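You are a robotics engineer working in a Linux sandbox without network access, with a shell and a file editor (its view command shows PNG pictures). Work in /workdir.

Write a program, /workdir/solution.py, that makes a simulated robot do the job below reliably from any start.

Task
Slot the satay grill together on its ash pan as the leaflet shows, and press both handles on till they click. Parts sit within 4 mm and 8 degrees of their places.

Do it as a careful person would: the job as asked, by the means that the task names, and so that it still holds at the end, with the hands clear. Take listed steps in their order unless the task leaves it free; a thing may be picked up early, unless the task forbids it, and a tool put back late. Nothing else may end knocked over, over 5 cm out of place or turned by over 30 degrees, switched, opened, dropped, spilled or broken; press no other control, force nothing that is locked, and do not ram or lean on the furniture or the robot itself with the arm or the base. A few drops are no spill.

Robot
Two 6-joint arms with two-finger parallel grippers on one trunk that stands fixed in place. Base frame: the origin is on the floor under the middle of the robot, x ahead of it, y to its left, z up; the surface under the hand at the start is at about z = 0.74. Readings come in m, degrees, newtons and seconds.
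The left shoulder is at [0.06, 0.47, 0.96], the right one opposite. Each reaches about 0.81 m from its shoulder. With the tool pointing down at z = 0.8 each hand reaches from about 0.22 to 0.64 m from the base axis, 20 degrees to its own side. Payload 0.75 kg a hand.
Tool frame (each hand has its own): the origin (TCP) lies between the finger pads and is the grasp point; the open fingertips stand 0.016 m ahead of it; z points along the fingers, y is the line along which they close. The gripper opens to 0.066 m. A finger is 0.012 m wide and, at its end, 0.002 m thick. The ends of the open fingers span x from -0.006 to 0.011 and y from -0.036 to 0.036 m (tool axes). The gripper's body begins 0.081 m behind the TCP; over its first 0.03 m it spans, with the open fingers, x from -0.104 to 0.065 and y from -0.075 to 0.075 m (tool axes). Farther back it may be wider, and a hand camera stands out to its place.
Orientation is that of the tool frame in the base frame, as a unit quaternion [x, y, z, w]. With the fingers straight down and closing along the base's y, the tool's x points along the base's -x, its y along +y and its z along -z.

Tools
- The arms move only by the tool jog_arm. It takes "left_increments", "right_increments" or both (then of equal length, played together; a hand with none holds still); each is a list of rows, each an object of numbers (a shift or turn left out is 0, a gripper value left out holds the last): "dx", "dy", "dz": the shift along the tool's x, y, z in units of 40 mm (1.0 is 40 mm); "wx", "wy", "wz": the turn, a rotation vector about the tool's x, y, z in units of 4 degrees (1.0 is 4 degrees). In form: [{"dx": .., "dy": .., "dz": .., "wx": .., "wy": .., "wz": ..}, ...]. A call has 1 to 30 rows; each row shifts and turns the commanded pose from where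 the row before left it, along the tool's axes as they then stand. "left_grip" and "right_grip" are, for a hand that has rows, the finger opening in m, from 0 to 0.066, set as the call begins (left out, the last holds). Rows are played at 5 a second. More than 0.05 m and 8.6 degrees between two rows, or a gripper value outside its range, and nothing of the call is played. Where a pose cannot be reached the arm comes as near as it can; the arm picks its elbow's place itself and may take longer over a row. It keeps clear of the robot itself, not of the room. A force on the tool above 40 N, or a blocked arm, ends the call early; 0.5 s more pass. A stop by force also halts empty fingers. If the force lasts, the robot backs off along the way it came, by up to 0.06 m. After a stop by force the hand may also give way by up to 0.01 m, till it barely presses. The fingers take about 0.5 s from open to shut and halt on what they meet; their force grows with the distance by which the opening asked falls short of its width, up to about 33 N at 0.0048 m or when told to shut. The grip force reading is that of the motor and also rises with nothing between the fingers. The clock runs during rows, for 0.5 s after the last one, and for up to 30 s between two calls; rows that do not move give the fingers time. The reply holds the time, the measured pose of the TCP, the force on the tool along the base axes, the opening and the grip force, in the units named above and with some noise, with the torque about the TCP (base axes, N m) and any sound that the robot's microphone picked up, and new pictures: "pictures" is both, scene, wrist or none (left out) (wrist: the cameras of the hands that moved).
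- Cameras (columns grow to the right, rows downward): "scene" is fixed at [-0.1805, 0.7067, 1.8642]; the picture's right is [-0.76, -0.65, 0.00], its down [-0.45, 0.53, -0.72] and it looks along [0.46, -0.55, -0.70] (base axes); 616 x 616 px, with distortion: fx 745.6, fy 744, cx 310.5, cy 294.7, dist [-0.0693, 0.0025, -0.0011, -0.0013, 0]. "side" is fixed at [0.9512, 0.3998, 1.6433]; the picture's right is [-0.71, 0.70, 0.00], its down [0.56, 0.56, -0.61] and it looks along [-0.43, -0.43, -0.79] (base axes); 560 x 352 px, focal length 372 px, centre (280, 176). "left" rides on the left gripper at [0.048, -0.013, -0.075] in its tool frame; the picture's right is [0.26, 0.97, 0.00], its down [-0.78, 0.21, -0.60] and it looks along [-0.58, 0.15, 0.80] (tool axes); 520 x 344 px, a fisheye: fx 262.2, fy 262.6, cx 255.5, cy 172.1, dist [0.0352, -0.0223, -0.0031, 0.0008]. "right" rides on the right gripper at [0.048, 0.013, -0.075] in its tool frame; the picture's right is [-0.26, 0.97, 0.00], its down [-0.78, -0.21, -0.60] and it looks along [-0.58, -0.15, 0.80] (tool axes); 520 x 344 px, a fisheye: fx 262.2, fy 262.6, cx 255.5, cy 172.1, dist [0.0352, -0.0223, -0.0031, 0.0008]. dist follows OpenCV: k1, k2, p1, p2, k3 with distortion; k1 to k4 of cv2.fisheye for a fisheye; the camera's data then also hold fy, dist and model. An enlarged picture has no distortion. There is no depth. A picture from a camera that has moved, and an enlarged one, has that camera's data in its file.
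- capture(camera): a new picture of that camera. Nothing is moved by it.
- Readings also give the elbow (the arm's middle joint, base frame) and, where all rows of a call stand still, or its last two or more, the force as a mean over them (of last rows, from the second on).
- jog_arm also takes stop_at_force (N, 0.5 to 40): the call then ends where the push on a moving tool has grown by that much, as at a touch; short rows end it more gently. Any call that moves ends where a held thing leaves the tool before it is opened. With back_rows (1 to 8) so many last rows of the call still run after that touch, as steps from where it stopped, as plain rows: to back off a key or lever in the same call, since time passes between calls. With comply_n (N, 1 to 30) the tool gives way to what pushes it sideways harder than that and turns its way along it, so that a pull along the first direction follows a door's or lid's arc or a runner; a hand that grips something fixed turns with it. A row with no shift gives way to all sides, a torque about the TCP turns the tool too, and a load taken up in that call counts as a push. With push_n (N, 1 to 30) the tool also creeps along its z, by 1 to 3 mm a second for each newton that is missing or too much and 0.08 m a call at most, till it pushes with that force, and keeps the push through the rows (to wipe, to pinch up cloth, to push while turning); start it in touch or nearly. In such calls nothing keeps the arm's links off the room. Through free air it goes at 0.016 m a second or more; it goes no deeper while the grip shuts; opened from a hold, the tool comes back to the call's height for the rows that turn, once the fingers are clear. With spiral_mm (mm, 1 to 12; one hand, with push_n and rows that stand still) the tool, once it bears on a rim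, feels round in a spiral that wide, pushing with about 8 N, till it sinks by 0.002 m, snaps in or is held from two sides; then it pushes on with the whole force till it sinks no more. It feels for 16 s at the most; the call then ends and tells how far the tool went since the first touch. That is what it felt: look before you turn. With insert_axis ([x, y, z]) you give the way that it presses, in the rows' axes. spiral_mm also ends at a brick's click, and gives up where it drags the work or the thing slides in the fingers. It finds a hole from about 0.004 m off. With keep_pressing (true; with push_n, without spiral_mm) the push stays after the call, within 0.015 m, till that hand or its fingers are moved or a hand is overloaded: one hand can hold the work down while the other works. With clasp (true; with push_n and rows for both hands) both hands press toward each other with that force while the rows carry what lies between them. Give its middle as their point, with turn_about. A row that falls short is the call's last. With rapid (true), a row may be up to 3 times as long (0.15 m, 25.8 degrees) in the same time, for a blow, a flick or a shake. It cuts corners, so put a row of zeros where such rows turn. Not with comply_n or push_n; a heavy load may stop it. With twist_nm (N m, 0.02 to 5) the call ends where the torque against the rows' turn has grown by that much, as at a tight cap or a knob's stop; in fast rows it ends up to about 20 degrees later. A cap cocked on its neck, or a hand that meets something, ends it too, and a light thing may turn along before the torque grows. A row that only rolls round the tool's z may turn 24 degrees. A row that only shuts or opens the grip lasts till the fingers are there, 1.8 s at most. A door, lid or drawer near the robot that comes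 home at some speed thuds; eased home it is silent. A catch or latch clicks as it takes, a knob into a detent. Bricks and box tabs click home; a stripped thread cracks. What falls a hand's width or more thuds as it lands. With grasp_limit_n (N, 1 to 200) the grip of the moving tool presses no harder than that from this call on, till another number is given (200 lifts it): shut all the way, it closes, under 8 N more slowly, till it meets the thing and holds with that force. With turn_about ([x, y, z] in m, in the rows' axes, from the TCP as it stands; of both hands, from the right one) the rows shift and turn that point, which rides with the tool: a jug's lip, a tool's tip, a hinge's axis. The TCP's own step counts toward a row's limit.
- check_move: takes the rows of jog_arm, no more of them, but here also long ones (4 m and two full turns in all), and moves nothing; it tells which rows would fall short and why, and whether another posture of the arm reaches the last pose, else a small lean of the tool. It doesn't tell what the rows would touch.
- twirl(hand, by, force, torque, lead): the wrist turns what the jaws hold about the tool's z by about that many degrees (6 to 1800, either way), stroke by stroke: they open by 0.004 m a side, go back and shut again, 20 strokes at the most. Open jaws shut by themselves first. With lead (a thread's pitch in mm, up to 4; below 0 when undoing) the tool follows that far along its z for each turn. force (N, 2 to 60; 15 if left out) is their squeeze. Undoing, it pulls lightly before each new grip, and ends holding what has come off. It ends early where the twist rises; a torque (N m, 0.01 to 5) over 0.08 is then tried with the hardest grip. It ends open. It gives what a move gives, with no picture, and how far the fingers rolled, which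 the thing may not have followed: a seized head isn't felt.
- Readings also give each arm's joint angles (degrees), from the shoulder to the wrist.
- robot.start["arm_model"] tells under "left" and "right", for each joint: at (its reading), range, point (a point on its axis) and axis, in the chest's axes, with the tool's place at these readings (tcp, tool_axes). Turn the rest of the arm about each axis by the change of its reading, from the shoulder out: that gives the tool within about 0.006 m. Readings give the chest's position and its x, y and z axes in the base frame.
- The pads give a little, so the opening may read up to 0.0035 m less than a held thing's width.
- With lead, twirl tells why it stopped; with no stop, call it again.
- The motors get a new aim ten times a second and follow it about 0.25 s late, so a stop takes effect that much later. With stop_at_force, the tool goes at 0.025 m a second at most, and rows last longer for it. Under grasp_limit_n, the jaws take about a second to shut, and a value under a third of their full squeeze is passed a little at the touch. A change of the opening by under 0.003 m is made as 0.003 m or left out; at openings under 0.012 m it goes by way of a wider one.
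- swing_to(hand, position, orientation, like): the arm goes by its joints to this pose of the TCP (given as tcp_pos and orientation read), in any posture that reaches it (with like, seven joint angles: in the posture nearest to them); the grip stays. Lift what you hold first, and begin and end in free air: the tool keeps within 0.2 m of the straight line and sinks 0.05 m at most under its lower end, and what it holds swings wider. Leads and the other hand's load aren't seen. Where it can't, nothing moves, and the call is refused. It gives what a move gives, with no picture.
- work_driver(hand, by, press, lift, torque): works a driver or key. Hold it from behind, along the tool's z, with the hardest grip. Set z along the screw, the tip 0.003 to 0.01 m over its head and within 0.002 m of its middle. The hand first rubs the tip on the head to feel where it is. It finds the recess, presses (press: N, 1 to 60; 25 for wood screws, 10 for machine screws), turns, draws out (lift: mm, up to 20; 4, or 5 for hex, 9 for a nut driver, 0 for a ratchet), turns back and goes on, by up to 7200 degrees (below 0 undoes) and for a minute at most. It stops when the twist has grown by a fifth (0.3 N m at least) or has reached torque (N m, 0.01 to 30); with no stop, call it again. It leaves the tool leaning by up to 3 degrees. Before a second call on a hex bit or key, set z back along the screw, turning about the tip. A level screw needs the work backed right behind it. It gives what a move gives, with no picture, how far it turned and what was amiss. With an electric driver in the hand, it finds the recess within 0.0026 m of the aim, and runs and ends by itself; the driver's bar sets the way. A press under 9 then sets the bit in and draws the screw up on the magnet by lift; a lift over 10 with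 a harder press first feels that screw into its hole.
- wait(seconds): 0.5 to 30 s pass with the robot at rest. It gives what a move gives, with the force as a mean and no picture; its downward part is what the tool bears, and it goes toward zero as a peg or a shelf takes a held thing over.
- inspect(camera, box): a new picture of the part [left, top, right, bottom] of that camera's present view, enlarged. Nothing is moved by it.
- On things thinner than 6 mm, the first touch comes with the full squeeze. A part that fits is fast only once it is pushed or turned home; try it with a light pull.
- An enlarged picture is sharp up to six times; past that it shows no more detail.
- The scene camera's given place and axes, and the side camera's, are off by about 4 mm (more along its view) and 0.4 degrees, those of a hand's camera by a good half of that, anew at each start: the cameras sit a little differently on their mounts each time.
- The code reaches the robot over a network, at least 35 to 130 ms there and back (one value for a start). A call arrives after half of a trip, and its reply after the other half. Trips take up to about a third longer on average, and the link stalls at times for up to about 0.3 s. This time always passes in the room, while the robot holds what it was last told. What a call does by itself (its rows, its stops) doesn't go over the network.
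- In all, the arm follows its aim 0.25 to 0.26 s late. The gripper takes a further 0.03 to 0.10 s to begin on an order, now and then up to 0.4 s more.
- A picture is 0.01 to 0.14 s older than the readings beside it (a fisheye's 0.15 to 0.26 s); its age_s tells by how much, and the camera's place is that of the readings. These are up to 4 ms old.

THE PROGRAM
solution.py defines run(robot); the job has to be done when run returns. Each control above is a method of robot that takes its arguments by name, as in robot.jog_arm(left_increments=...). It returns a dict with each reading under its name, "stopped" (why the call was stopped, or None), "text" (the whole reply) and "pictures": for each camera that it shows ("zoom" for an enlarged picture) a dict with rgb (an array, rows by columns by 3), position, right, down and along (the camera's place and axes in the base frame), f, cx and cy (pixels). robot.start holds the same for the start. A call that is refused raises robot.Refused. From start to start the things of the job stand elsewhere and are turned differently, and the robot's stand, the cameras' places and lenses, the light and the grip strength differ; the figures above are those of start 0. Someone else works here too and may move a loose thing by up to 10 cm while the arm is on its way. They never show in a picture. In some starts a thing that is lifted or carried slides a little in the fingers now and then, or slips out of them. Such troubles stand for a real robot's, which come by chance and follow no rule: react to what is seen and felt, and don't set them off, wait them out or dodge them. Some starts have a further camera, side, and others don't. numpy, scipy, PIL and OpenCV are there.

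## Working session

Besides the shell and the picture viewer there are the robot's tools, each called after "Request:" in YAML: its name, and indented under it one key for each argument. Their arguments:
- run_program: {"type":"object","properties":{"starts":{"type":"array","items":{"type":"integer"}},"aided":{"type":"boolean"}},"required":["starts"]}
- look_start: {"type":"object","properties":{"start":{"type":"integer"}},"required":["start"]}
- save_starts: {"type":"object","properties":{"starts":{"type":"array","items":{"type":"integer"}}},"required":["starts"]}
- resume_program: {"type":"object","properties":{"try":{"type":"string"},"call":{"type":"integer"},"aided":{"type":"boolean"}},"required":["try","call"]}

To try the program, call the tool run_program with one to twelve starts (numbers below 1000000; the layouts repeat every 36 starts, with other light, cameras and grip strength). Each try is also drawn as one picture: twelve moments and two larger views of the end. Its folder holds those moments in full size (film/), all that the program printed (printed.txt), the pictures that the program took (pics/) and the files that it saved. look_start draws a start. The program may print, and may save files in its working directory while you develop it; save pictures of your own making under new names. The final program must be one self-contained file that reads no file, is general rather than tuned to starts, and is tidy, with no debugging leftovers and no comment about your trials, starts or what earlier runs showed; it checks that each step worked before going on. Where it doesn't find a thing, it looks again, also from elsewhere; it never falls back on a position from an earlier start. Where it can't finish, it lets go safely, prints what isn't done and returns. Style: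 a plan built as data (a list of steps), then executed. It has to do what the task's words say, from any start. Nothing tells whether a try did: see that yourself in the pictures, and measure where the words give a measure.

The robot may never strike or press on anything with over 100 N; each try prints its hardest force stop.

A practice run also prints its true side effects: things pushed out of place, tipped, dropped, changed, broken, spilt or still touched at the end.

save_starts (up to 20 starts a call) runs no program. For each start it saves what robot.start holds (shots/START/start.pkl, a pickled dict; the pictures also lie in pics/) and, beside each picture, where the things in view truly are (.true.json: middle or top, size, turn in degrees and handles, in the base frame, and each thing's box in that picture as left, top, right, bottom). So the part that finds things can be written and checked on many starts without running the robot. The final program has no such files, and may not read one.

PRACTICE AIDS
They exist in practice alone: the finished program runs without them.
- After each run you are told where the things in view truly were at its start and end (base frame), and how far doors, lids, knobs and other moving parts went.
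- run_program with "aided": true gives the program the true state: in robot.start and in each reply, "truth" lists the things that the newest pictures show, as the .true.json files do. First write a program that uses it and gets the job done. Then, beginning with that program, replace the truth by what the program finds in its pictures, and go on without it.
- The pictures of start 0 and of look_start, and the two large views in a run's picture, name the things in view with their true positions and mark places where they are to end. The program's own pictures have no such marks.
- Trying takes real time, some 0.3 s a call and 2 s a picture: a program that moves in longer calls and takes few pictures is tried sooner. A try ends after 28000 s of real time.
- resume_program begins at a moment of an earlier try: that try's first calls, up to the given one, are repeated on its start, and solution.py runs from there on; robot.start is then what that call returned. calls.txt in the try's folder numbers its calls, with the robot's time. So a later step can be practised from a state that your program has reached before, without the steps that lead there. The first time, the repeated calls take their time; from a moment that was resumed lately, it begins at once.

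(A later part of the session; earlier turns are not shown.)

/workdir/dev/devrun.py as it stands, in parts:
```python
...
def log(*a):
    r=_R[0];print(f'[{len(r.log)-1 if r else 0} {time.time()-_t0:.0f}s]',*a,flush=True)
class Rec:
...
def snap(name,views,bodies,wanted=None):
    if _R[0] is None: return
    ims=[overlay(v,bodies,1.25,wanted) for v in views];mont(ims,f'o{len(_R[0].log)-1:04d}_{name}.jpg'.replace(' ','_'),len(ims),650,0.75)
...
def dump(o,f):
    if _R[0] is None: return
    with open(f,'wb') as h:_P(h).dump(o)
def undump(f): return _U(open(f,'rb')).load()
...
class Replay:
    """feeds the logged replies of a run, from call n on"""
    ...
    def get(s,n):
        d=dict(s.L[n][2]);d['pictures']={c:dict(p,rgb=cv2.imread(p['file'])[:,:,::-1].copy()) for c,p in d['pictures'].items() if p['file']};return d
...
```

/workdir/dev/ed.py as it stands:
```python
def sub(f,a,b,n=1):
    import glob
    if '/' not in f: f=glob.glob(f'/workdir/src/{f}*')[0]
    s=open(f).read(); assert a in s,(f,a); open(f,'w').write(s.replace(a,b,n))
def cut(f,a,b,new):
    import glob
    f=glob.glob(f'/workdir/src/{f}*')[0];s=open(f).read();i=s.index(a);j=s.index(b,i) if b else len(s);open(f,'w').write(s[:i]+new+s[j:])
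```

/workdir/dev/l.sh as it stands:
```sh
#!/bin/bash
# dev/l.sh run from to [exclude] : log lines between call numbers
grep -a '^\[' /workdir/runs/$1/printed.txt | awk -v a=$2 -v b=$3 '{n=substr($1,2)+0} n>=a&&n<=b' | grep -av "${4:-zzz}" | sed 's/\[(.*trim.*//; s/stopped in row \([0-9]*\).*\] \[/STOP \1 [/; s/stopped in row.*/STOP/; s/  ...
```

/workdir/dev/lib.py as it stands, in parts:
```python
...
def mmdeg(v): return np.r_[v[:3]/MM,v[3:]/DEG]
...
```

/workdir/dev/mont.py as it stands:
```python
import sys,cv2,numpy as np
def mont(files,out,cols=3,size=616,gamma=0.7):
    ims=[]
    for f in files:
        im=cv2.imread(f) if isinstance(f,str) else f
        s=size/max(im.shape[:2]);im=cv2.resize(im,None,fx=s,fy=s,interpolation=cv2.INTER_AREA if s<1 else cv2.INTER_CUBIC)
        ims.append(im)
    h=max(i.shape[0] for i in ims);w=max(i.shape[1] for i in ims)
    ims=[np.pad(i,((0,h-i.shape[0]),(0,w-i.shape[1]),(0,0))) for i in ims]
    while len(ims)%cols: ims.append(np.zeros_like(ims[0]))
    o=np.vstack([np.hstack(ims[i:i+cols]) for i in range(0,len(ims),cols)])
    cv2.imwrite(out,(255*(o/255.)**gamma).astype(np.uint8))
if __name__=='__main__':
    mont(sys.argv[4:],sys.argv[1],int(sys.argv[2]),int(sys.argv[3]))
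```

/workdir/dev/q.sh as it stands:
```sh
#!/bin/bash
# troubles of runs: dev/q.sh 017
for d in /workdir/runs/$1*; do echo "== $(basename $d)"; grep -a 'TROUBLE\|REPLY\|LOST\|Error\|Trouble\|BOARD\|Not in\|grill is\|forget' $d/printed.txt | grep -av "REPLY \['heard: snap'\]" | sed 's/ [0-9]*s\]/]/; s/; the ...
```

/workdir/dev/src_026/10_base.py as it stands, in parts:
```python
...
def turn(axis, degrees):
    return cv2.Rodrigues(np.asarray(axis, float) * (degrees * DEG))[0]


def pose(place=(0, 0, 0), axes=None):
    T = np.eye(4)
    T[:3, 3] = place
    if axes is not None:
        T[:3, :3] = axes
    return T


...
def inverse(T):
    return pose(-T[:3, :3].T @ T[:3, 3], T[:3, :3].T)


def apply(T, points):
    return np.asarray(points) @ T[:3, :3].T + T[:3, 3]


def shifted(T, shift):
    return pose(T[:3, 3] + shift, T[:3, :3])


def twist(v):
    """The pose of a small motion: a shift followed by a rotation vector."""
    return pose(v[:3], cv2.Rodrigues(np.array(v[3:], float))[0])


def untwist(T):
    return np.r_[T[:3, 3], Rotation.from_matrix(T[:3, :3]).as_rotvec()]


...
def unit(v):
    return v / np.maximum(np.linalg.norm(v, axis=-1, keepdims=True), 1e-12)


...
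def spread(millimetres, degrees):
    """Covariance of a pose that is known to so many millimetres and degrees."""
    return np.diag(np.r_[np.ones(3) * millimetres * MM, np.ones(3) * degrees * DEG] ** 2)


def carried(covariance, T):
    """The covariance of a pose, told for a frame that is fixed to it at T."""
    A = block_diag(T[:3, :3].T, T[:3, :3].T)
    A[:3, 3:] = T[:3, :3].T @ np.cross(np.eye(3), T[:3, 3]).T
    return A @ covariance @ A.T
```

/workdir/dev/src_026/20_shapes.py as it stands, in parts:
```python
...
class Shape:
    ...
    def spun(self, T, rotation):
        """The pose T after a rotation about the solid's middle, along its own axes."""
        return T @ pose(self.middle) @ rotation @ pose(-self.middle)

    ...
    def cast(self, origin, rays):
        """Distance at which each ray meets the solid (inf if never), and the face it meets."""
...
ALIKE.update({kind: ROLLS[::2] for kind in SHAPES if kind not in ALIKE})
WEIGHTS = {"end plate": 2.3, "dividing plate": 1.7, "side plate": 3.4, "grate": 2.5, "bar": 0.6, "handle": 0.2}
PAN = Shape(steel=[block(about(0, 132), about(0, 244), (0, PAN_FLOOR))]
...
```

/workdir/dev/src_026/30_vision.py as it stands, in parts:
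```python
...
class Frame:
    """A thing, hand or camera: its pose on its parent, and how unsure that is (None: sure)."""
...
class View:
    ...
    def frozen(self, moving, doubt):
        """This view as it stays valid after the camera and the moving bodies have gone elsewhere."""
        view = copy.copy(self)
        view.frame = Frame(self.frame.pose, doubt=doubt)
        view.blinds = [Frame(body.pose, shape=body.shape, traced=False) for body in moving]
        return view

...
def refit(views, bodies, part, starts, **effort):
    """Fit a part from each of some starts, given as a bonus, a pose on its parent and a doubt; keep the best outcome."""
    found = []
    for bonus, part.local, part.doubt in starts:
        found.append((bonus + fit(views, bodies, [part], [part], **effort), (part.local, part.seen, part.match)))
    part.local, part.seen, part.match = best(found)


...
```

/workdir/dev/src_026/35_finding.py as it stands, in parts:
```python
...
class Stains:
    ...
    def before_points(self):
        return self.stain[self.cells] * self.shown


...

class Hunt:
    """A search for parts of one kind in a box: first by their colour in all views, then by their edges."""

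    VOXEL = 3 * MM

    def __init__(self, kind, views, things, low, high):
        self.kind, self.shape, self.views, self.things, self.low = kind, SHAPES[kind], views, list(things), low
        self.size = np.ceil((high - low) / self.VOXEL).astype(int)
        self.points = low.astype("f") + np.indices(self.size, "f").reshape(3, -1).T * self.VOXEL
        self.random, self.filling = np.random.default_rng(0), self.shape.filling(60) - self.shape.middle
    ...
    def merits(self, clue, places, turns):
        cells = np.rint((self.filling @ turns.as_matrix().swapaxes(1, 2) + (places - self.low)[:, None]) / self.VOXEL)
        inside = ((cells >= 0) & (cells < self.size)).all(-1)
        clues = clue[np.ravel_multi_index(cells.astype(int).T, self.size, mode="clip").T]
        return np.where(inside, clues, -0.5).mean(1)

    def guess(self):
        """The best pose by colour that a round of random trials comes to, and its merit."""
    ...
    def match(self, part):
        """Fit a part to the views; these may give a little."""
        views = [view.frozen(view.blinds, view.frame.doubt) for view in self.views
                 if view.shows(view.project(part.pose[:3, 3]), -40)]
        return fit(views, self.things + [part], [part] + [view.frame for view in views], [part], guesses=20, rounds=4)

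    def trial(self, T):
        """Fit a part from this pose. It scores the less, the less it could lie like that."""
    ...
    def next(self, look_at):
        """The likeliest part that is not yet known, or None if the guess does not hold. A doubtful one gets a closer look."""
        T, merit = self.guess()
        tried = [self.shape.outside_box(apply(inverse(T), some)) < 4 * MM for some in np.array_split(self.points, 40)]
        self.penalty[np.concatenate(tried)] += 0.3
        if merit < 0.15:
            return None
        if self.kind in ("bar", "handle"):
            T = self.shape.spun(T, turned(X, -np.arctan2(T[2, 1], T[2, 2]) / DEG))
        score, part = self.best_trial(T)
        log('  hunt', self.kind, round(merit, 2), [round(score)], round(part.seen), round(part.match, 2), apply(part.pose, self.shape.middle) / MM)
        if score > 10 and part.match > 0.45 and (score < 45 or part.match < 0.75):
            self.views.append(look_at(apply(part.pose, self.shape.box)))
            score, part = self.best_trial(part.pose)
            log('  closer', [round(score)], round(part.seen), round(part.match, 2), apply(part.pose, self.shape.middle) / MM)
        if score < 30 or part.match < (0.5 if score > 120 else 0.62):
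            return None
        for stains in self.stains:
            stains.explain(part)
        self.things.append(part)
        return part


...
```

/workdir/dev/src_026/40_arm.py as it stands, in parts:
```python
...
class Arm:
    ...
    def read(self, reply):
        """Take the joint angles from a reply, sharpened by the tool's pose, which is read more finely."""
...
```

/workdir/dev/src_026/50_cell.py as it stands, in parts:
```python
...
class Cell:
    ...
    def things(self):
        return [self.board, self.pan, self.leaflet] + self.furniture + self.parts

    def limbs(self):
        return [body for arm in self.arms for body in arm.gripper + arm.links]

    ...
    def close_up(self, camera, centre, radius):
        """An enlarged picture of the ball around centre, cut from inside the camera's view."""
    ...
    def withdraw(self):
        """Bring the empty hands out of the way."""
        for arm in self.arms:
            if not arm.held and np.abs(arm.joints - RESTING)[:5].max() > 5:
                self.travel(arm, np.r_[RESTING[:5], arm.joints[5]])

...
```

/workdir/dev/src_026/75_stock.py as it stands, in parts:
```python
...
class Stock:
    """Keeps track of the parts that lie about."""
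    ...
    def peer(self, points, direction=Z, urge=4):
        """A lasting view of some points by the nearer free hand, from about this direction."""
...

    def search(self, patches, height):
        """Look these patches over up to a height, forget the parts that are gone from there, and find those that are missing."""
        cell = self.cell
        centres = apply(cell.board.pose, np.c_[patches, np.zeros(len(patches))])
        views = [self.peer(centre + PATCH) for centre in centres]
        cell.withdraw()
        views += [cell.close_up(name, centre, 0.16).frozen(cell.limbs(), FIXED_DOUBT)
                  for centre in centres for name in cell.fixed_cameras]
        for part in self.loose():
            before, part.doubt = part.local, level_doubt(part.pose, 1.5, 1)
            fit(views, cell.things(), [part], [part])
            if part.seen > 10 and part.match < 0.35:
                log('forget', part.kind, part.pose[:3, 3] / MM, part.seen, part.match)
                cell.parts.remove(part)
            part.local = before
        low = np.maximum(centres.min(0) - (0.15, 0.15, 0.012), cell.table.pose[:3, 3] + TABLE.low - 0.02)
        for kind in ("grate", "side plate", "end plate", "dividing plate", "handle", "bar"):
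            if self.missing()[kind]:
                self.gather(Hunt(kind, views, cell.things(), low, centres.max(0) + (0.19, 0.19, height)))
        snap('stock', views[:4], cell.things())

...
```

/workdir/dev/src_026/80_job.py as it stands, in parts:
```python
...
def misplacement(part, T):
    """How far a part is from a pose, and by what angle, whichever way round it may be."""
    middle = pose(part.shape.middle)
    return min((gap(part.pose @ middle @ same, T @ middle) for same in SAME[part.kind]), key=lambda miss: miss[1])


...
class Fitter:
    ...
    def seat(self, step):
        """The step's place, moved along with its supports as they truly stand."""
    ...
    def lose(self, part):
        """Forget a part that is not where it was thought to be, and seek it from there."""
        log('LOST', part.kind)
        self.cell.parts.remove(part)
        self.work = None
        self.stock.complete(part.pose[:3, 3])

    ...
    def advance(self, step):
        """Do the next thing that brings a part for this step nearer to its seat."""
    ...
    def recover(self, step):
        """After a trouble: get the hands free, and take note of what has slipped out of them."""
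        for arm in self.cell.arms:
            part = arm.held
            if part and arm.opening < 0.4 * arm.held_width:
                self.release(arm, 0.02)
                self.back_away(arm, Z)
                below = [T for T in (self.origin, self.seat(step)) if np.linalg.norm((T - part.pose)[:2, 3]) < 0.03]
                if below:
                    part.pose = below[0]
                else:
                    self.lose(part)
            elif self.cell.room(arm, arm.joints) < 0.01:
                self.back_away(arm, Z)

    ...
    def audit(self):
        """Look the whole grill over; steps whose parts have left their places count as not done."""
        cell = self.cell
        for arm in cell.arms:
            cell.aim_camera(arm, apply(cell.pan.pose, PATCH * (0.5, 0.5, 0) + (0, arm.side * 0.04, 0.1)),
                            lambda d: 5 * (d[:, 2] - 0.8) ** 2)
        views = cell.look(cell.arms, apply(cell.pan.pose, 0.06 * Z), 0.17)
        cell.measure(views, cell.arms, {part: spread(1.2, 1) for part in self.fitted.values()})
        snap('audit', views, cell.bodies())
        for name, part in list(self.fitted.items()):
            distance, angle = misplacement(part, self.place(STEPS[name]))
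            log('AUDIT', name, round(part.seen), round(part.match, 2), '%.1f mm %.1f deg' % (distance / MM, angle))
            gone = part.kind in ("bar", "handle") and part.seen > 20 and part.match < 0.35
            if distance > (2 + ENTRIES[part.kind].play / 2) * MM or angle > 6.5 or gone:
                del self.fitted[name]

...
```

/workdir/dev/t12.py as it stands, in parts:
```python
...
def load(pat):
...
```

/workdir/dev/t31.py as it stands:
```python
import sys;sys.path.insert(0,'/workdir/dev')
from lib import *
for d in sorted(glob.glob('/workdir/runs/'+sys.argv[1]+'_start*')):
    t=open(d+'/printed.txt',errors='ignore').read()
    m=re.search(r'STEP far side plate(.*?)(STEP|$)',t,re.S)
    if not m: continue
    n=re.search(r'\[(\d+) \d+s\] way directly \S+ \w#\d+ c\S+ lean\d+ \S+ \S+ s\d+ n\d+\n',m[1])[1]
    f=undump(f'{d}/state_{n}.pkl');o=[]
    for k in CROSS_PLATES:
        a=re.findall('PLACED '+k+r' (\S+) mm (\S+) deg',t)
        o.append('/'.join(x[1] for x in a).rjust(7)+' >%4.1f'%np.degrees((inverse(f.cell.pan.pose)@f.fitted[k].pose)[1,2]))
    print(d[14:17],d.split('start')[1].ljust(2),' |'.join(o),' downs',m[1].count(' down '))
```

```bash
cd /workdir && dev/q.sh 026 120; python3 dev/t31.py 026
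```

```text
== 026_start44
 1 The grill is together and both handles have clicked.
== 026_start48
 1 The grill is together and both handles have clicked.
== 026_start50
 1 [250] TROUBLE the side plate has slid in the fingers
 1 [608] LOST handle
 1 [651] LOST handle
 1 The grill is together and both handles have clicked.
== 026_start58
 1 [222] BOARD AT [-38.37 -1.12 -0. 0.01 0. 4.73] [84, 82, 604, 617, 613]
 1 [388] REPLY ['stopped in row 10 (right hand): the held thing left the tool
 1 [388] TROUBLE the grate slipped out of the right hand
 1 The grill is together and both handles have clicked.
== 026_start74
 1 [476] LOST bar
 1 [494] TROUBLE the right hand does not get hold of the bar
 1 [675] TROUBLE the left arm finds no free way
 1 [676] TROUBLE the left arm finds no free way
 1 [677] TROUBLE the left arm finds no free way
 1 [677] LOST handle
 1 The grill is together and both handles have clicked.
== 026_start78
 1 [220] BOARD AT [-36.68 -2.91 -0. 0.01 0. 4.55] [72, 79, 552, 552, 540]
 1 [339] LOST grate
 1 [368] REPLY ['stopped in row 19 (right hand): the held thing left the tool
 1 [368] TROUBLE the grate slipped out of the right hand
 1 [376] LOST grate
 1 [395] forget bar [ 372.5 -274.69 739.94] 30.19207430340558 0.13511918219821253
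 1 [630] TROUBLE no grate is within reach
 1 [759] TROUBLE no grate is within reach
 1 [882] TROUBLE no grate is within reach
 1 [1008] TROUBLE no grate is within reach
 1 [1131] TROUBLE no grate is within reach
 1 [1259] TROUBLE no grate is within reach
 1 [1382] TROUBLE no grate is within reach
 1 [1505] TROUBLE no grate is within reach
 1 Trouble: no grate is within reach
 1 Not in place: left grate, middle bar, inner left bar, outer left bar, inner right bar, outer right bar, right handle,
== 026_start82
 1 The grill is together and both handles have clicked.
== 026_start83
 1 [192] REPLY ['stopped in row 7 (left hand): the held thing left the tool
 1 [192] TROUBLE the side plate slipped out of the left hand
 1 The grill is together and both handles have clicked.
== 026_start88
 1 [378] TROUBLE the grate has slid in the fingers
 1 The grill is together and both handles have clicked.
== 026_start89
 1 [492] LOST bar
 1 The grill is together and both handles have clicked.
026 44     0.1 >-0.0 |    0.1 >-0.0 |    0.2 >-0.1  downs 5
026 48     0.2 >-0.1 |    0.1 >-0.0 |    0.4 >-0.1  downs 4
026 50     0.2 >-0.1 |    0.1 >-0.0 |    0.2 >-0.2  downs 5
026 58     0.2 >-0.1 |    0.3 >-0.2 |    0.2 >-0.0  downs 5
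026 74     0.2 >-0.1 |    0.2 > 0.1 |    0.1 >-0.1  downs 8
026 78     0.3 >-0.2 |    0.1 >-0.1 |    0.4 >-0.1  downs 7
026 82     0.2 >-0.1 |    0.3 >-0.0 |    0.2 >-0.1  downs 5
026 83     0.1 >-0.1 |    0.1 > 0.0 |    0.1 >-0.1  downs 4
026 88     0.1 > 0.0 |    0.0 > 0.0 |    0.2 >-0.1  downs 5
026 89     0.3 >-0.1 |    0.3 >-0.0 |3.6/0.2 >-0.1  downs 5
```

```bash
cd /workdir && dev/l.sh 026_start78 360 520 'aim\|travel' 130 | head -70; ls runs/026_start78/film
```

```text
[362] see grate 68 0.92 [-0.47 -0.37 0.19 0.05 -0.06 -0.06] 
[363] glide right 1 miss 0.61 mm 0.23 deg 
[365] glide right 1 miss 1.37 mm 0.21 deg 
[366] grasp right grate 27.599999999999998 [-0.56 0.64 0.57 -0.06 0.34 -0.05]
[367] way directly 14.7 r#9 c14.7 lean45 at(-0,51) w28/49 s576 n5
[368] REPLY ['STOP 19 [3.5, 5.1, 2.6]
[368] TROUBLE the grate slipped out of the right hand
[370] way by_the_board 56.3 r#0 c37.4 lean45 at(-20,50) w4/8 s589 n18 | r#20 c3.0 lean45 at(-20,50) w4/32 s533 n56 | l#20 c1.8 lea
[376] see grate 25 0.13 [-2.93 2.08 -0.12 -0.03 -0.37 -1.98] 
[376] LOST grate
[395] forget bar [ 372.5 -274.69 739.94] 30.19207430340558 0.13511918219821253
[395] hunt grate 0.65 [50] 180 0.29 [535.34 -8.17 821.65]
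[395] hunt grate 0.44 [49] 195 0.27 [524.22 2.76 833.84]
[395] hunt grate 0.3 [35] 153 0.25 [567.48 18.59 829.13]
[395] hunt grate 0.25 [41] 115 0.45 [498.9 11.81 807.33]
[398] closer [65] 126 0.5 [498.84 5.13 803.27]
[398] hunt grate 0.16 [53] 168 0.31 [516.47 42.13 874.13]
[398] hunt bar 0.42 [0] 24 0.24 [ 347.22 -117.07 866.5 ]
[398] hunt bar 0.41 [0] 42 0.28 [ 352.24 -115.94 851.12]
[398] hunt bar 0.34 [0] 46 0.39 [ 355.63 -116.94 835.34]
[398] hunt bar 0.33 [0] 49 0.46 [ 360.32 -118.31 812.88]
[398] hunt bar 0.28 [38] 73 0.59 [ 375.23 -136.43 745.13]
[401] closer [50] 87 0.6 [ 377.28 -155.84 743.5 ]
[401] hunt bar 0.31 [3] 18 0.18 [ 585.78 -142.66 819.99]
[401] hunt bar 0.24 [0] 92 0.43 [ 364.64 -115.7 793.52]
[423] hunt bar 0.74 [68] 60 0.55 [ 382.4 -276.65 743.99]
[426] closer [142] 75 0.94 [ 381.87 -259.54 743.98]
[443] hunt grate 0.58 [49] 129 0.38 [529.87 -5.01 832.06]
[443] hunt grate 0.35 [48] 143 0.31 [498.05 13.72 826.83]
[443] hunt grate 0.33 [61] 159 0.38 [573.72 29.33 816.56]
[443] hunt grate 0.19 [32] 104 0.33 [528.57 -22.47 802.73]
[465] hunt grate 0.39 [29] 86 0.35 [521.56 16.35 791.83]
[465] hunt grate 0.25 [28] 75 0.4 [549.68 -49.65 799.42]
00_0s.png
01_48s.png
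02_117s.png
03_184s.png
04_297s.png
05_465s.png
06_654s.png
07_853s.png
08_1055s.png
09_1300s.png
10_1605s.png
11_1937s.png
```

View /workdir/runs/026_start78/film.png

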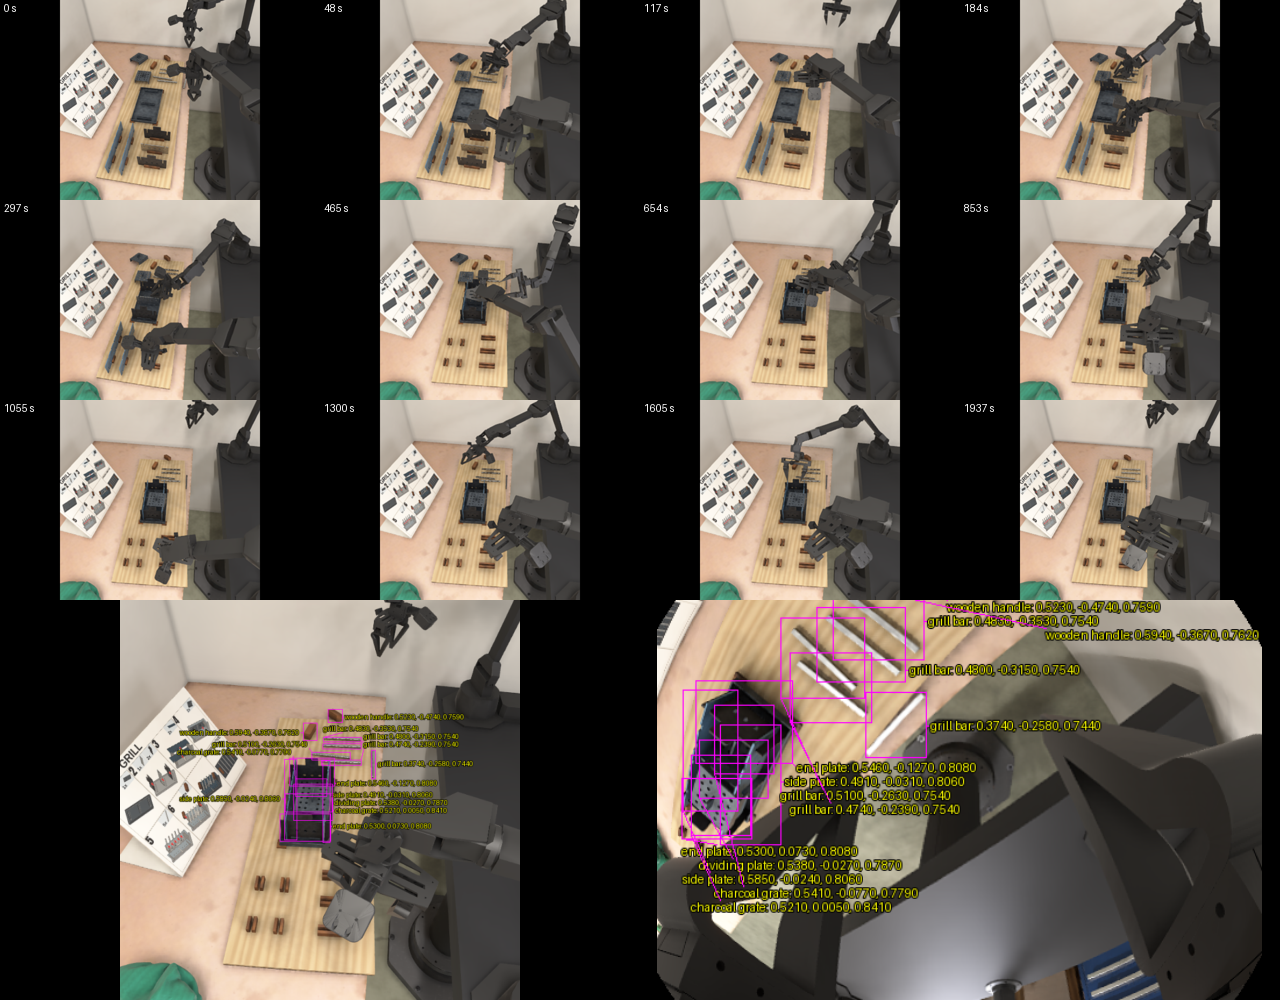

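```bash
cd /workdir && ls runs/026_start78 | grep -a 'o03[6-9]\|state_3[6-9]\|o04[0-4]'; ls runs/026_start78/pics | sed -n 1,4p; ls runs/026_start78/pics | wc -l; sed -n 366,400p runs/026_start78/calls.txt | cut -c1-110; cat dev/devrun.py | head -120
```

```text
o0362_grate.jpg
o0376_grate.jpg
o0401_stock.jpg
o0426_stock.jpg
o0443_stock.jpg
state_367.pkl
state_368.pkl
000_left.json
000_left.png
000_right.json
000_right.png
1532
366 579.7 s jog_arm
367 581.5 s jog_arm
368 587.2 s jog_arm
369 588.5 s jog_arm
370 590.5 s jog_arm
371 598.9 s jog_arm
372 603.1 s jog_arm
373 604.0 s jog_arm
374 604.1 s capture
375 604.2 s inspect
376 604.3 s inspect
377 612.0 s jog_arm
378 614.2 s jog_arm
379 615.7 s jog_arm
380 616.5 s jog_arm
381 616.6 s capture
382 622.8 s jog_arm
383 623.6 s jog_arm
384 623.6 s capture
385 625.8 s jog_arm
386 626.6 s jog_arm
387 626.7 s capture
388 629.8 s jog_arm
389 633.4 s jog_arm
390 633.5 s inspect
391 633.6 s inspect
392 633.7 s inspect
393 633.8 s inspect
394 633.9 s inspect
395 634.0 s inspect
396 642.7 s jog_arm
397 643.5 s jog_arm
398 643.6 s capture
399 654.4 s jog_arm
400 655.2 s jog_arm
# dev wrapper: exec'd after lib; logging + recording
_t0=time.time();_R=[None]
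def log(*a):
    r=_R[0];print(f'[{len(r.log)-1 if r else 0} {time.time()-_t0:.0f}s]',*a,flush=True)
class Rec:
    def __init__(s,robot):
        s.r=robot;s.log=[('start',{},s.strip(robot.start))];s.start=robot.start;s.Refused=robot.Refused;_R[0]=s
    def strip(s,r):
        d=dict(r);d['pictures']={k:{a:b for a,b in v.items() if a!='rgb'} for k,v in r.get('pictures',{}).items()};return d
    def __getattr__(s,n):
        if n.startswith('__'): raise AttributeError(n)
        f=getattr(s.r,n)
        def g(**k):
            t=time.time();r=f(**k);d=s.strip(r);d['wall']=time.time()-t;s.log.append((n,k,d));return r
        return g
    def save(s): pickle.dump(s.log,open('log.pkl','wb'))
def snap(name,views,bodies,wanted=None):
    if _R[0] is None: return
    ims=[overlay(v,bodies,1.25,wanted) for v in views];mont(ims,f'o{len(_R[0].log)-1:04d}_{name}.jpg'.replace(' ','_'),len(ims),650,0.75)
def wrap(main):
    def run(robot):
        import traceback
        r=Rec(robot)
        try: main(r)
        except Exception: traceback.print_exc(file=sys.stdout)
        r.save();print('\n'*3000)
    return run
class _P(pickle.Pickler):
    def persistent_id(s,o):
        if isinstance(o,Rec): return ('robot',)
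        if isinstance(o,Shape): return ('shape',_shapes().index(o))
        if isinstance(o,np.ndarray) and o.ndim==3 and o.dtype==np.float32 and o.shape[2]==3 and o.shape[0]>300: return ('img',cv2.imencode('.png',o.astype(np.uint8))[1].tobytes())
class _U(pickle.Unpickler):
    def persistent_load(s,p):
        return _R[0] if p[0]=='robot' else _shapes()[p[1]] if p[0]=='shape' else cv2.imdecode(np.frombuffer(p[1],np.uint8),1).astype('f')
def _shapes(): return [*SHAPES.values(),PAN,BOARD,TABLE,KEEP_OUT,*FINGER_TIPS.values(),*FINGER_ROOTS.values(),PALM,FOREARM,UPPER_ARM,LEAFLET,WALL,PLATFORM]
def dump(o,f):
    if _R[0] is None: return
    with open(f,'wb') as h:_P(h).dump(o)
def undump(f): return _U(open(f,'rb')).load()
def describe(entries):
    o=[]
    for t,r,c in entries:
        if isinstance(t,InHand): continue
        h=t.hold(r,c);T=h.where@h.grip;g=h.grip@pose(FINGERTIP*X)
        o.append(f"{h.arm.name[0]}#{r} c{t.costs[r,c]:.1f} lean{np.degrees(np.arccos(-T[2,2])):.0f} at({g[0,3]/MM:.0f},{g[2,3]/MM:.0f}) w{h.width/MM:.0f}/{h.opening/MM:.0f} s{h.arm.stretch(T)/MM:.0f} n{len(getattr(t,'openings',None) or t.found)}")
    return ' | '.join(o)
def job(robot,upto=99,state=None):
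    if state:
        f=undump(state);n=int(state.split('_')[-1][:-4]);robot.log+=[robot.log[0]]*n;patch(f)
    else:
        f=Fitter(robot);f.prepare()
    for s in PLAN[:upto]:
        if s.name not in f.fitted: f.carry_out(s)
    dump(f,f'state_{len(robot.log)-1}.pkl');f.cell.withdraw();return f
class Replay:
    """feeds the logged replies of a run, from call n on"""
    Refused=KeyError
    def __init__(s,run,n=0):
        s.L=pickle.load(open(f'/workdir/runs/{run}/log.pkl','rb'));s.n=n;s.run=run
        F={c:iter(sorted(glob.glob(f'/workdir/runs/{run}/pics/*_{c}.png'),key=lambda f:-int(os.path.basename(f).split('_')[0]))) for c in('left','right','scene','side','zoom')}
        for nm,k,d in s.L[::-1]:
            for c,p in d['pictures'].items():
                if 'file' not in p: p['file']=next(F[c],None)
        s.start=s.get(n)
    def get(s,n):
        d=dict(s.L[n][2]);d['pictures']={c:dict(p,rgb=cv2.imread(p['file'])[:,:,::-1].copy()) for c,p in d['pictures'].items() if p['file']};return d
    def __getattr__(s,nm):
        if nm.startswith('__'): raise AttributeError(nm)
        def g(**k):
            s.n+=1
            if s.n>=len(s.L) or s.L[s.n][0]!=nm: raise SystemExit(f'replay ends at {s.n}')
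            return s.get(s.n)
        return g
def log_reply(a):
    x=[l[:260] for l in a.reply['text'].split('\n') if l and not l.startswith(('left_','right_','left joints','right joints','chest','t:','stops so far'))]
    if x: log('REPLY',x,a.reply[a.name+'_force'])
def patch(f):
    c=f.cell;f.__dict__.setdefault('clicked',set());f.__dict__.setdefault('draws',0);c.board.kind='kitting board'
    if not hasattr(c,'table'):
        c.table=c.furniture[0];c.table.attach(None)
        for t in c.furniture[1:]+[c.leaflet]: t.attach(c.table)
    for a in c.arms: a.__dict__.setdefault('heard_click',False);a.__dict__.setdefault('failures',[]);f.__dict__.setdefault('tried',None)
    if not hasattr(c,'furniture'): c.furniture=[Frame(pose(),c.board,s,traced=False) for s in (TABLE,WALL,KEEP_OUT)];f.origin=None

    if not any(t.shape is PLATFORM for t in c.furniture): c.furniture.append(Frame(pose(),shape=PLATFORM,traced=False))
```

```bash
cd /workdir; cat > dev/t33.py <<'E'
import sys;sys.path.insert(0,'/workdir/dev')
import lib
from lib import *
r=Replay('026_start78',368)
ims=[list(r.get(n)['pictures'].values())[0]['rgb'][:,:,::-1] for n in (375,376,374,384)]
ims=[cv2.resize(i,(int(i.shape[1]*420/i.shape[0]),420)) for i in ims]
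a=np.hstack([ims[0],ims[2]]);b=np.hstack([ims[1],ims[3]]);w=min(a.shape[1],b.shape[1])
im=np.vstack([a[:,:w],b[:,:w]]);cv2.imwrite('/workdir/v/a78.jpg',(255*(im/255.)**0.7).astype('B'))
E
python3 dev/t33.py
```

```text
(no output)
```

View /workdir/v/a78.jpg

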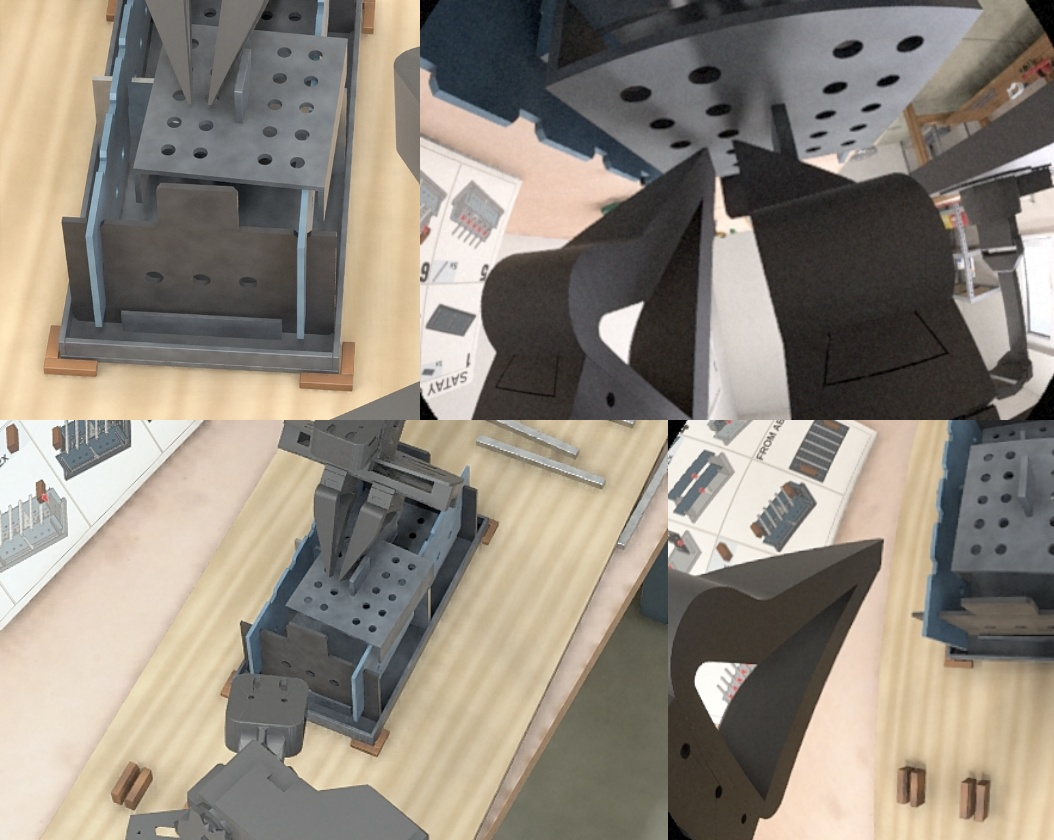

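```bash
cd /workdir && cat > dev/t34.py <<'E'
import sys;sys.path.insert(0,'/workdir/dev')
from lib import *
tot=0
for d in sorted(glob.glob('/workdir/runs/0*_start*')):
    if not os.path.exists(d+'/log.pkl'): continue
    t=open(d+'/printed.txt',errors='ignore').read();tot+=int(d[14:17])>=16 and 'STEP right end' in t
    ms=list(re.finditer(r'\[(\d+) \d+s\] TROUBLE the (.*) slipped out of the (\w+)',t))
    if not ms: continue
    L=pickle.load(open(d+'/log.pkl','rb'))
    for m in ms:
        n=int(m[1]);h=m[3]
        g=[int(x) for x in re.findall(r'\[(\d+) \d+s\] grasp',t) if int(x)<=n];a,b=L[g[-1]][2],L[n][2]
        rows=len(L[n][1][h+'_increments'])
        print(d[14:],n,m[2],h,'grasp#',len(g),'dt %.1f'%(b['t']-a['t']),'moved',((np.array(b[h+'_tcp_pos'])-a[h+'_tcp_pos'])*1000).round(),re.findall(r'row \d+',b['text']),rows,re.findall('heard.*',b['text']),'OK' if 'grill is tog' in t else 'FAIL')
print(tot)
E
python3 dev/t34.py
```

```text
009_start0 126 end plate left grasp# 3 dt 2.3 moved [-1. -0. 38.] ['row 7'] 7 [] FAIL
009_start7 192 dividing plate left grasp# 6 dt 2.2 moved [ 0. -0. 37.] ['row 6'] 7 [] FAIL
017_start2 431 bar right grasp# 14 dt 5.5 moved [ -0.  88. 166.] ['row 11'] 24 ['heard: thud'] OK
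017_start8 211 side plate left grasp# 7 dt 2.4 moved [ 3. -1. 46.] ['row 7'] 8 [] OK
021_start12 111 end plate left grasp# 3 dt 2.4 moved [ 1. -1. 39.] ['row 7'] 7 [] OK
021_start12 123 end plate left grasp# 4 dt 2.3 moved [ 1. -0. 39.] ['row 7'] 7 [] OK
021_start4 385 grate right grasp# 10 dt 9.8 moved [ -6.  -2. 199.] ['row 5'] 26 ['heard: thud'] OK
022_start10 495 bar right grasp# 15 dt 2.2 moved [ 0. -1. 32.] ['row 7'] 7 [] OK
022_start15 524 bar right grasp# 16 dt 4.9 moved [48. 48. 87.] ['row 6'] 22 [] OK
022_start16 362 grate right grasp# 10 dt 107.5 moved [143. 114.  50.] ['row 9'] 30 [] FAIL
023_start16 456 bar right grasp# 14 dt 2.0 moved [ 0.  0. 28.] ['row 5'] 6 [] FAIL
023_start42 141 end plate left grasp# 4 dt 2.4 moved [ 2. -1. 40.] ['row 7'] 7 [] OK
023_start48 445 grate right grasp# 11 dt 2.2 moved [ 1. -0. 43.] ['row 7'] 8 [] OK
023_start50 353 bar right grasp# 10 dt 2.0 moved [ 1.  1. 24.] ['row 6'] 6 [] FAIL
023_start50 367 bar right grasp# 11 dt 9.8 moved [  9.   6. 146.] ['row 6'] 30 [] FAIL
024_start16 361 grate right grasp# 11 dt 2.2 moved [ 0. -1. 47.] ['row 6'] 14 [] OK
024_start16 373 grate right grasp# 12 dt 2.6 moved [ 1. -0. 65.] ['row 8'] 14 [] OK
024_start16 591 bar right grasp# 17 dt 1.8 moved [-1. -2. 23.] ['row 6'] 6 [] OK
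024_start18 322 grate right grasp# 9 dt 2.0 moved [ 1.  1. 34.] ['row 6'] 6 [] OK
024_start21 452 bar right grasp# 14 dt 4.9 moved [ 20.  16. 132.] ['row 6'] 30 [] OK
025_start16 462 bar right grasp# 15 dt 9.6 moved [12. 23. 89.] ['row 5'] 30 [] OK
025_start46 547 bar right grasp# 17 dt 2.2 moved [ 0. -0. 36.] ['row 6'] 7 [] OK
025_start48 765 bar right grasp# 20 dt 8.5 moved [ 45.  54. 154.] ['row 8'] 23 [] OK
025_start58 399 side plate left grasp# 9 dt 2.4 moved [ 2. -1. 48.] ['row 8'] 8 [] OK
026_start58 388 grate right grasp# 13 dt 3.1 moved [ 1.  2. 90.] ['row 10'] 14 [] OK
026_start78 368 grate right grasp# 10 dt 7.5 moved [-199.  423.  195.] ['row 19'] 30 [] FAIL
026_start83 192 side plate left grasp# 6 dt 2.3 moved [ 1. -1. 43.] ['row 7'] 8 [] OK
77
```

```bash
cd /workdir && cat dev/t25.py; cat > dev/t35.py <<'E'
import sys;sys.path.insert(0,'/workdir/dev')
import lib
from lib import *
os.chdir('/tmp');lib.snap=lambda *a:None
r=Rec(Replay('026_start78',368))
f=undump('/workdir/runs/026_start78/state_368.pkl')
print('held',f.work.pose.round(3), apply(f.work.pose,f.work.shape.middle))
def H(kind,views,things,low,high):
    dump((f.cell,views,low,high),'/workdir/v/drop_78.pkl');raise SystemExit
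lib.Hunt=H
s=STEPS['left grate'];f.recover(s);f.advance(s)
E
python3 dev/t35.py
cat > dev/t36.py <<'E'
import sys;sys.path.insert(0,'/workdir/dev')
import lib
from lib import *
c,V,low,high=undump('/workdir/v/drop_78.pkl');print(low,high)
h=Hunt('grate',V,c.things(),low,high)
S=SHAPES['grate']
def show(n,T): print(n,(apply(T,S.middle)/MM).round(),Rotation.from_matrix(T[:3,:3]).as_euler('ZYX',degrees=True).round())
T=pose((.521,.005,.841),turn(Z,91))@pose(-S.middle)
for d in ((3,4),(8,8)):
    p=Frame(T,shape=S,doubt=spread(*d),kind='grate');print(h.match(p),p.seen,p.match);show('fit',p.pose)
s,p=h.trial(p.pose);print(s,p.seen,p.match);show('trial',p.pose)
clue=(sum(s.before_points() for s in h.stains) - 0.2) / (sum(s.shown for s in h.stains) + 0.5) - h.penalty
print('merit',h.merits(clue,apply(p.pose,S.middle)[None],Rotation.from_matrix(p.pose[None,:3,:3])))
for k in range(4):
    G,m=h.guess();show(round(m,2),G)
E
python3 dev/t36.py
```

```text
import sys;sys.path.insert(0,'/workdir/dev')
import lib
from lib import *
from multiprocessing import Pool
def one(run):
    lib.log=lib.snap=lambda *a:None
    r=Rec(Replay(run,0));f=Fitter(r)
    # follow the recorded calls whatever the program asks for
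    def jog(**k):
        R=r.r
        while R.L[R.n+1][0]=='jog_arm': R.n+=1
        n=R.n
        while R.L[n][0] not in('jog_arm','start'): n-=1
        for a in f.cell.arms: a.read(R.L[n][2])
        return dict(R.L[n][2],stopped=None)
    r.r.jog_arm=jog;Cell.travel=lambda s,a,g,**k:(setattr(a,'trim',None),jog());Cell.aim_camera=lambda s,a,*k:s.travel(a,0);Cell.withdraw=lambda s:[s.travel(a,0) for a in s.arms]
    def stop(s,kind,views,things,low,high):
        dump((f.cell,views,low,high),f'/workdir/v/hunt_{run}.pkl');raise SystemExit('ok')
    Hunt.__init__=stop
    try: f.prepare()
    except SystemExit as e: return run[4:]+' '+str(e)
if __name__=='__main__':
    print(Pool(2).map(one,[os.path.basename(d) for p in sys.argv[1:] for d in sorted(glob.glob('/workdir/runs/'+p+'*'))]))
held [[ 0.06  1.   -0.06  0.53]
 [-1.    0.06 -0.07 -0.  ]
 [-0.06  0.07  1.    0.94]
 [ 0.    0.    0.    1.  ]] [ 0.53 -0.01  0.97]
[2 2s] way by_the_board 56.3 r#0 c37.4 lean45 at(-20,50) w4/8 s589 n18 | r#20 c3.0 lean45 at(-20,50) w4/32 s533 n56 | l#20 c1.8 lean42 at(0,50) w28/56 s438 n334 | l#4 c11.7 lean42 at(0,50) w28/49 s567 n355
[4 2s] travel right 46 err [-0.31 -1.08  1.13  0.81 -0.67 -0.41]
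[8 2s]   see grate 25 0.13 [-2.93  2.08 -0.12 -0.03 -0.37 -1.98] [(7, 0.19), (20, 0.24), (3, 0.16)] trim [ 0.06  0.92 -0.49]
[8 2s] LOST grate
[8 3s] aim right 5.404098194899545 31 [-0.05 -0.02  0.28]
[10 3s] travel right 37 err [-0.03  0.82  0.18 -0.52 -0.41 -0.08]
[13 3s] aim left 5.259762074410409 31 [-0.1   0.08  0.25]
[14 3s] travel left 25 err [-0.19  0.43  0.03  0.04  0.43 -0.23]
[16 4s] aim left 4.707368391851681 31 [-0.04  0.03  0.28]
[17 4s] travel left 5 err [-0.26  0.23  0.28  0.65 -0.05 -0.96]
[20 4s] travel left 11 err [-0.29  0.19 -0.09  0.39 -0.29 -0.3 ]
[21 4s] travel right 14 err [ 0.71 -0.18  0.04 -0.58  0.02  0.48]
[27 4s] forget bar [ 372.5  -274.69  739.94] 30.19207430340558 0.13511918219821253
[ 0.34 -0.18  0.74] [0.78 0.26 0.88]
185.07772949244375 137.032280264627 0.7410529403508489
fit [528.   3. 841.] [91.  0. -0.]
185.51810807460626 144.70986096014633 0.6950009443807861
fit [528.   3. 841.] [91.  0. -0.]
182.84495862395158 140.8482770469536 0.7069274655903705
trial [528.   3. 841.] [91.  0. -0.]
merit [0.44]
0.65 [535. -12. 817.] [-171.    6.  -67.]
0.69 [537.  -1. 827.] [-54.  56.  15.]
0.7 [536.  -2. 828.] [-50.  58.  19.]
0.7 [536.  -2. 827.] [106. -63.  -5.]
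```

```bash
cd /workdir; cat > dev/t37.py <<'E'
import sys;sys.path.insert(0,'/workdir/dev')
import lib
from lib import *
c,V,low,high=undump('/workdir/v/drop_78.pkl')
S=SHAPES['grate'];T=pose((.528,.003,.841),turn(Z,91))@pose(-S.middle)
V=[V[1],V[5],V[6]];rng=np.random.default_rng(1)
for d,g,r in (((5,6),20,4),((8,10),40,5),((12,15),80,6)):
  for e in ((8,8),(14,14),(20,22)):
    ok=[];t=time.process_time()
    for k in range(16):
        v=np.r_[unit(rng.normal(size=3))*e[0]*MM,unit(rng.normal(size=3))*e[1]*DEG]
        p=Frame(S.spun(T,twist(v)),shape=S,doubt=carried(spread(*d),pose(-S.middle)),kind='grate')
        s=fit(V,c.things()+[p],[p],[p],guesses=g,rounds=r);m=misplacement(p,T);ok.append((m[0]<3*MM and m[1]<3,s,p.match))
    o=np.array(ok);print(d,e,o[:,0].mean(),o[o[:,0]==1,1:].mean(0) if o[:,0].any() else '',o[o[:,0]==0,1:].max(0,initial=0),'%.2fs'%((time.process_time()-t)/16))
E
python3 dev/t37.py; grep -ah -B1 'PLACED.*grate' runs/026*/printed.txt | grep -a 'see' | awk '{printf "%s/%s ", $5,$6}'
```

```text
(5, 6) (8, 8) 1.0 [62.55  0.71] [0. 0.] 0.04s
(5, 6) (14, 14) 0.3125 [58.71  0.72] [42.57  0.59] 0.05s
(5, 6) (20, 22) 0.0625 [49.    0.74] [33.36  0.46] 0.05s
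(8, 10) (8, 8) 1.0 [64.51  0.74] [0. 0.] 0.05s
(8, 10) (14, 14) 0.5625 [61.26  0.71] [32.6   0.44] 0.06s
(8, 10) (20, 22) 0.0625 [59.65  0.73] [33.53  0.46] 0.07s
(12, 15) (8, 8) 1.0 [64.19  0.71] [0. 0.] 0.07s
(12, 15) (14, 14) 0.5 [61.19  0.71] [33.18  0.42] 0.08s
(12, 15) (20, 22) 0.125 [62.3   0.72] [39.19  0.51] 0.10s
43/0.78 40/0.58 53/0.84 54/0.65 55/0.82 40/0.57 46/0.87 44/0.58 37/0.8 44/0.6 44/0.81 55/0.84 42/0.59 49/0.76 35/0.7 54/0.79 30/0.61 52/0.8 45/0.69 
```

```bash
cd /workdir && cat > /tmp/e.py <<'E'
import sys;sys.path.insert(0,'/workdir/dev')
from ed import *
sub('35','''class Hunt:
''','''def falls(part, things, count):
    """So many poses in which a falling part may meet these things, from straight down to wide of that."""
    shakes = np.random.default_rng(0).normal(0, (0.026, 0.026, 0, 0.4, 0.4, 0.3), (count, 6))
    for shake in shakes * np.sqrt(np.linspace(0, 1, count))[:, None]:
        T = shifted(part.shape.spun(part.pose, twist(shake * (0, 0, 0, 1, 1, 1))), shake[:3])
        above = T[:3, 3] + 20 * Z
        rays = apply(T, part.shape.point[::2]) - above
        yield shifted(T, -(cast(things, above, unit(rays)).distance - np.linalg.norm(rays, axis=1)).min(initial=0.4) * Z)


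class Hunt:
''')
sub('75','''    def search(self, patches, height):''','''    def overview(self, centres):
        """Lasting views of the surroundings of some points by the fixed cameras, with the hands out of the way."""
        cell = self.cell
        cell.withdraw()
        return [cell.close_up(name, centre, 0.16).frozen(cell.limbs(), FIXED_DOUBT)
                for centre in centres for name in cell.fixed_cameras]

    def retrieve(self, part, likely):
        """Find a large part that has fallen by its edges alone, given some likely poses. Tells whether it could."""
        cell, back = self.cell, inverse(part.parent.pose)
        places = list(falls(part, [thing for thing in cell.things() if thing is not part], 250))
        part.pose = places[0]
        box = apply(part.pose, part.shape.box)
        views = [self.peer(box, unit(Z + 0.5 * s * Y)) for s in SIGNS] + self.overview([box.mean(0)])
        refit(views, cell.things(), part, [(10, back @ T, spread(2, 3)) for T in likely]
              + [(0, back @ T, carried(spread(8, 10), pose(-part.shape.middle))) for T in places], guesses=40, rounds=5)
        log('retrieve', round(part.seen), round(part.match, 2), mmdeg(untwist(part.pose)))
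        snap('retrieve', views, cell.things())
        return part.match > 0.52

    def search(self, patches, height):''')
sub('75','''        views = [self.peer(centre + PATCH) for centre in centres]
        cell.withdraw()
        views += [cell.close_up(name, centre, 0.16).frozen(cell.limbs(), FIXED_DOUBT)
                  for centre in centres for name in cell.fixed_cameras]
''','''        views = [self.peer(centre + PATCH) for centre in centres] + self.overview(centres)
''')
sub('80','''                if below:
                    part.pose = below[0]
                else:
                    self.lose(part)
''','''                if part.kind in SMALL and below:
                    part.pose = below[0]
                elif part.kind in SMALL or not self.stock.retrieve(part, below):
                    self.lose(part)
''')
sub('80','gone = part.kind in ("bar", "handle") and','gone = part.kind in SMALL and')
sub('35','if self.kind in ("bar", "handle"):','if self.kind in SMALL:')
sub('20','WEIGHTS = {','SMALL = ("bar", "handle")\nWEIGHTS = {')
E
python3 /tmp/e.py
cat > dev/t37.py <<'E'
import sys;sys.path.insert(0,'/workdir/dev')
import lib
from lib import *
c,V,low,high=undump('/workdir/v/drop_78.pkl')
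f=undump('/workdir/runs/026_start78/state_368.pkl');T=f.work.pose
for d in ((0,0),(20,0),(0,-25),(-20,30),(30,30),(0,-70)):
    p=Frame(pose(),c.board,SHAPES['grate'],kind='grate');p.pose=shifted(T,np.r_[d,0]*MM);c.parts.append(p)
    s=Stock(c,{});it=iter(V[1:3]);s.peer=lambda *a:next(it);s.overview=lambda *a:V[5:7]
    t=time.process_time();print(d,s.retrieve(p,[f.seat(STEPS['left grate'])]),round(time.process_time()-t));c.parts.remove(p)
E
python3 dev/t37.py
```

```text
[0 23s] retrieve 57 0.76 [527.69   2.74 817.54  -0.06  -0.18 -88.76]
(0, 0) True 22
[0 47s] retrieve 60 0.72 [527.64   2.88 817.59  -0.02  -0.07 -88.79]
(20, 0) True 25
[0 70s] retrieve 58 0.75 [527.79   2.54 817.32  -0.08  -0.2  -88.84]
(0, -25) True 23
[0 94s] retrieve 57 0.74 [527.69   2.92 817.59   0.06  -0.1  -88.79]
(-20, 30) True 24
[0 118s] retrieve 56 0.74 [527.71   2.68 817.4   -0.06  -0.14 -88.84]
(30, 30) True 24
[0 135s] retrieve 48 0.6 [543.5  -79.   845.11   6.72   4.61 -82.7 ]
(0, -70) True 17
```

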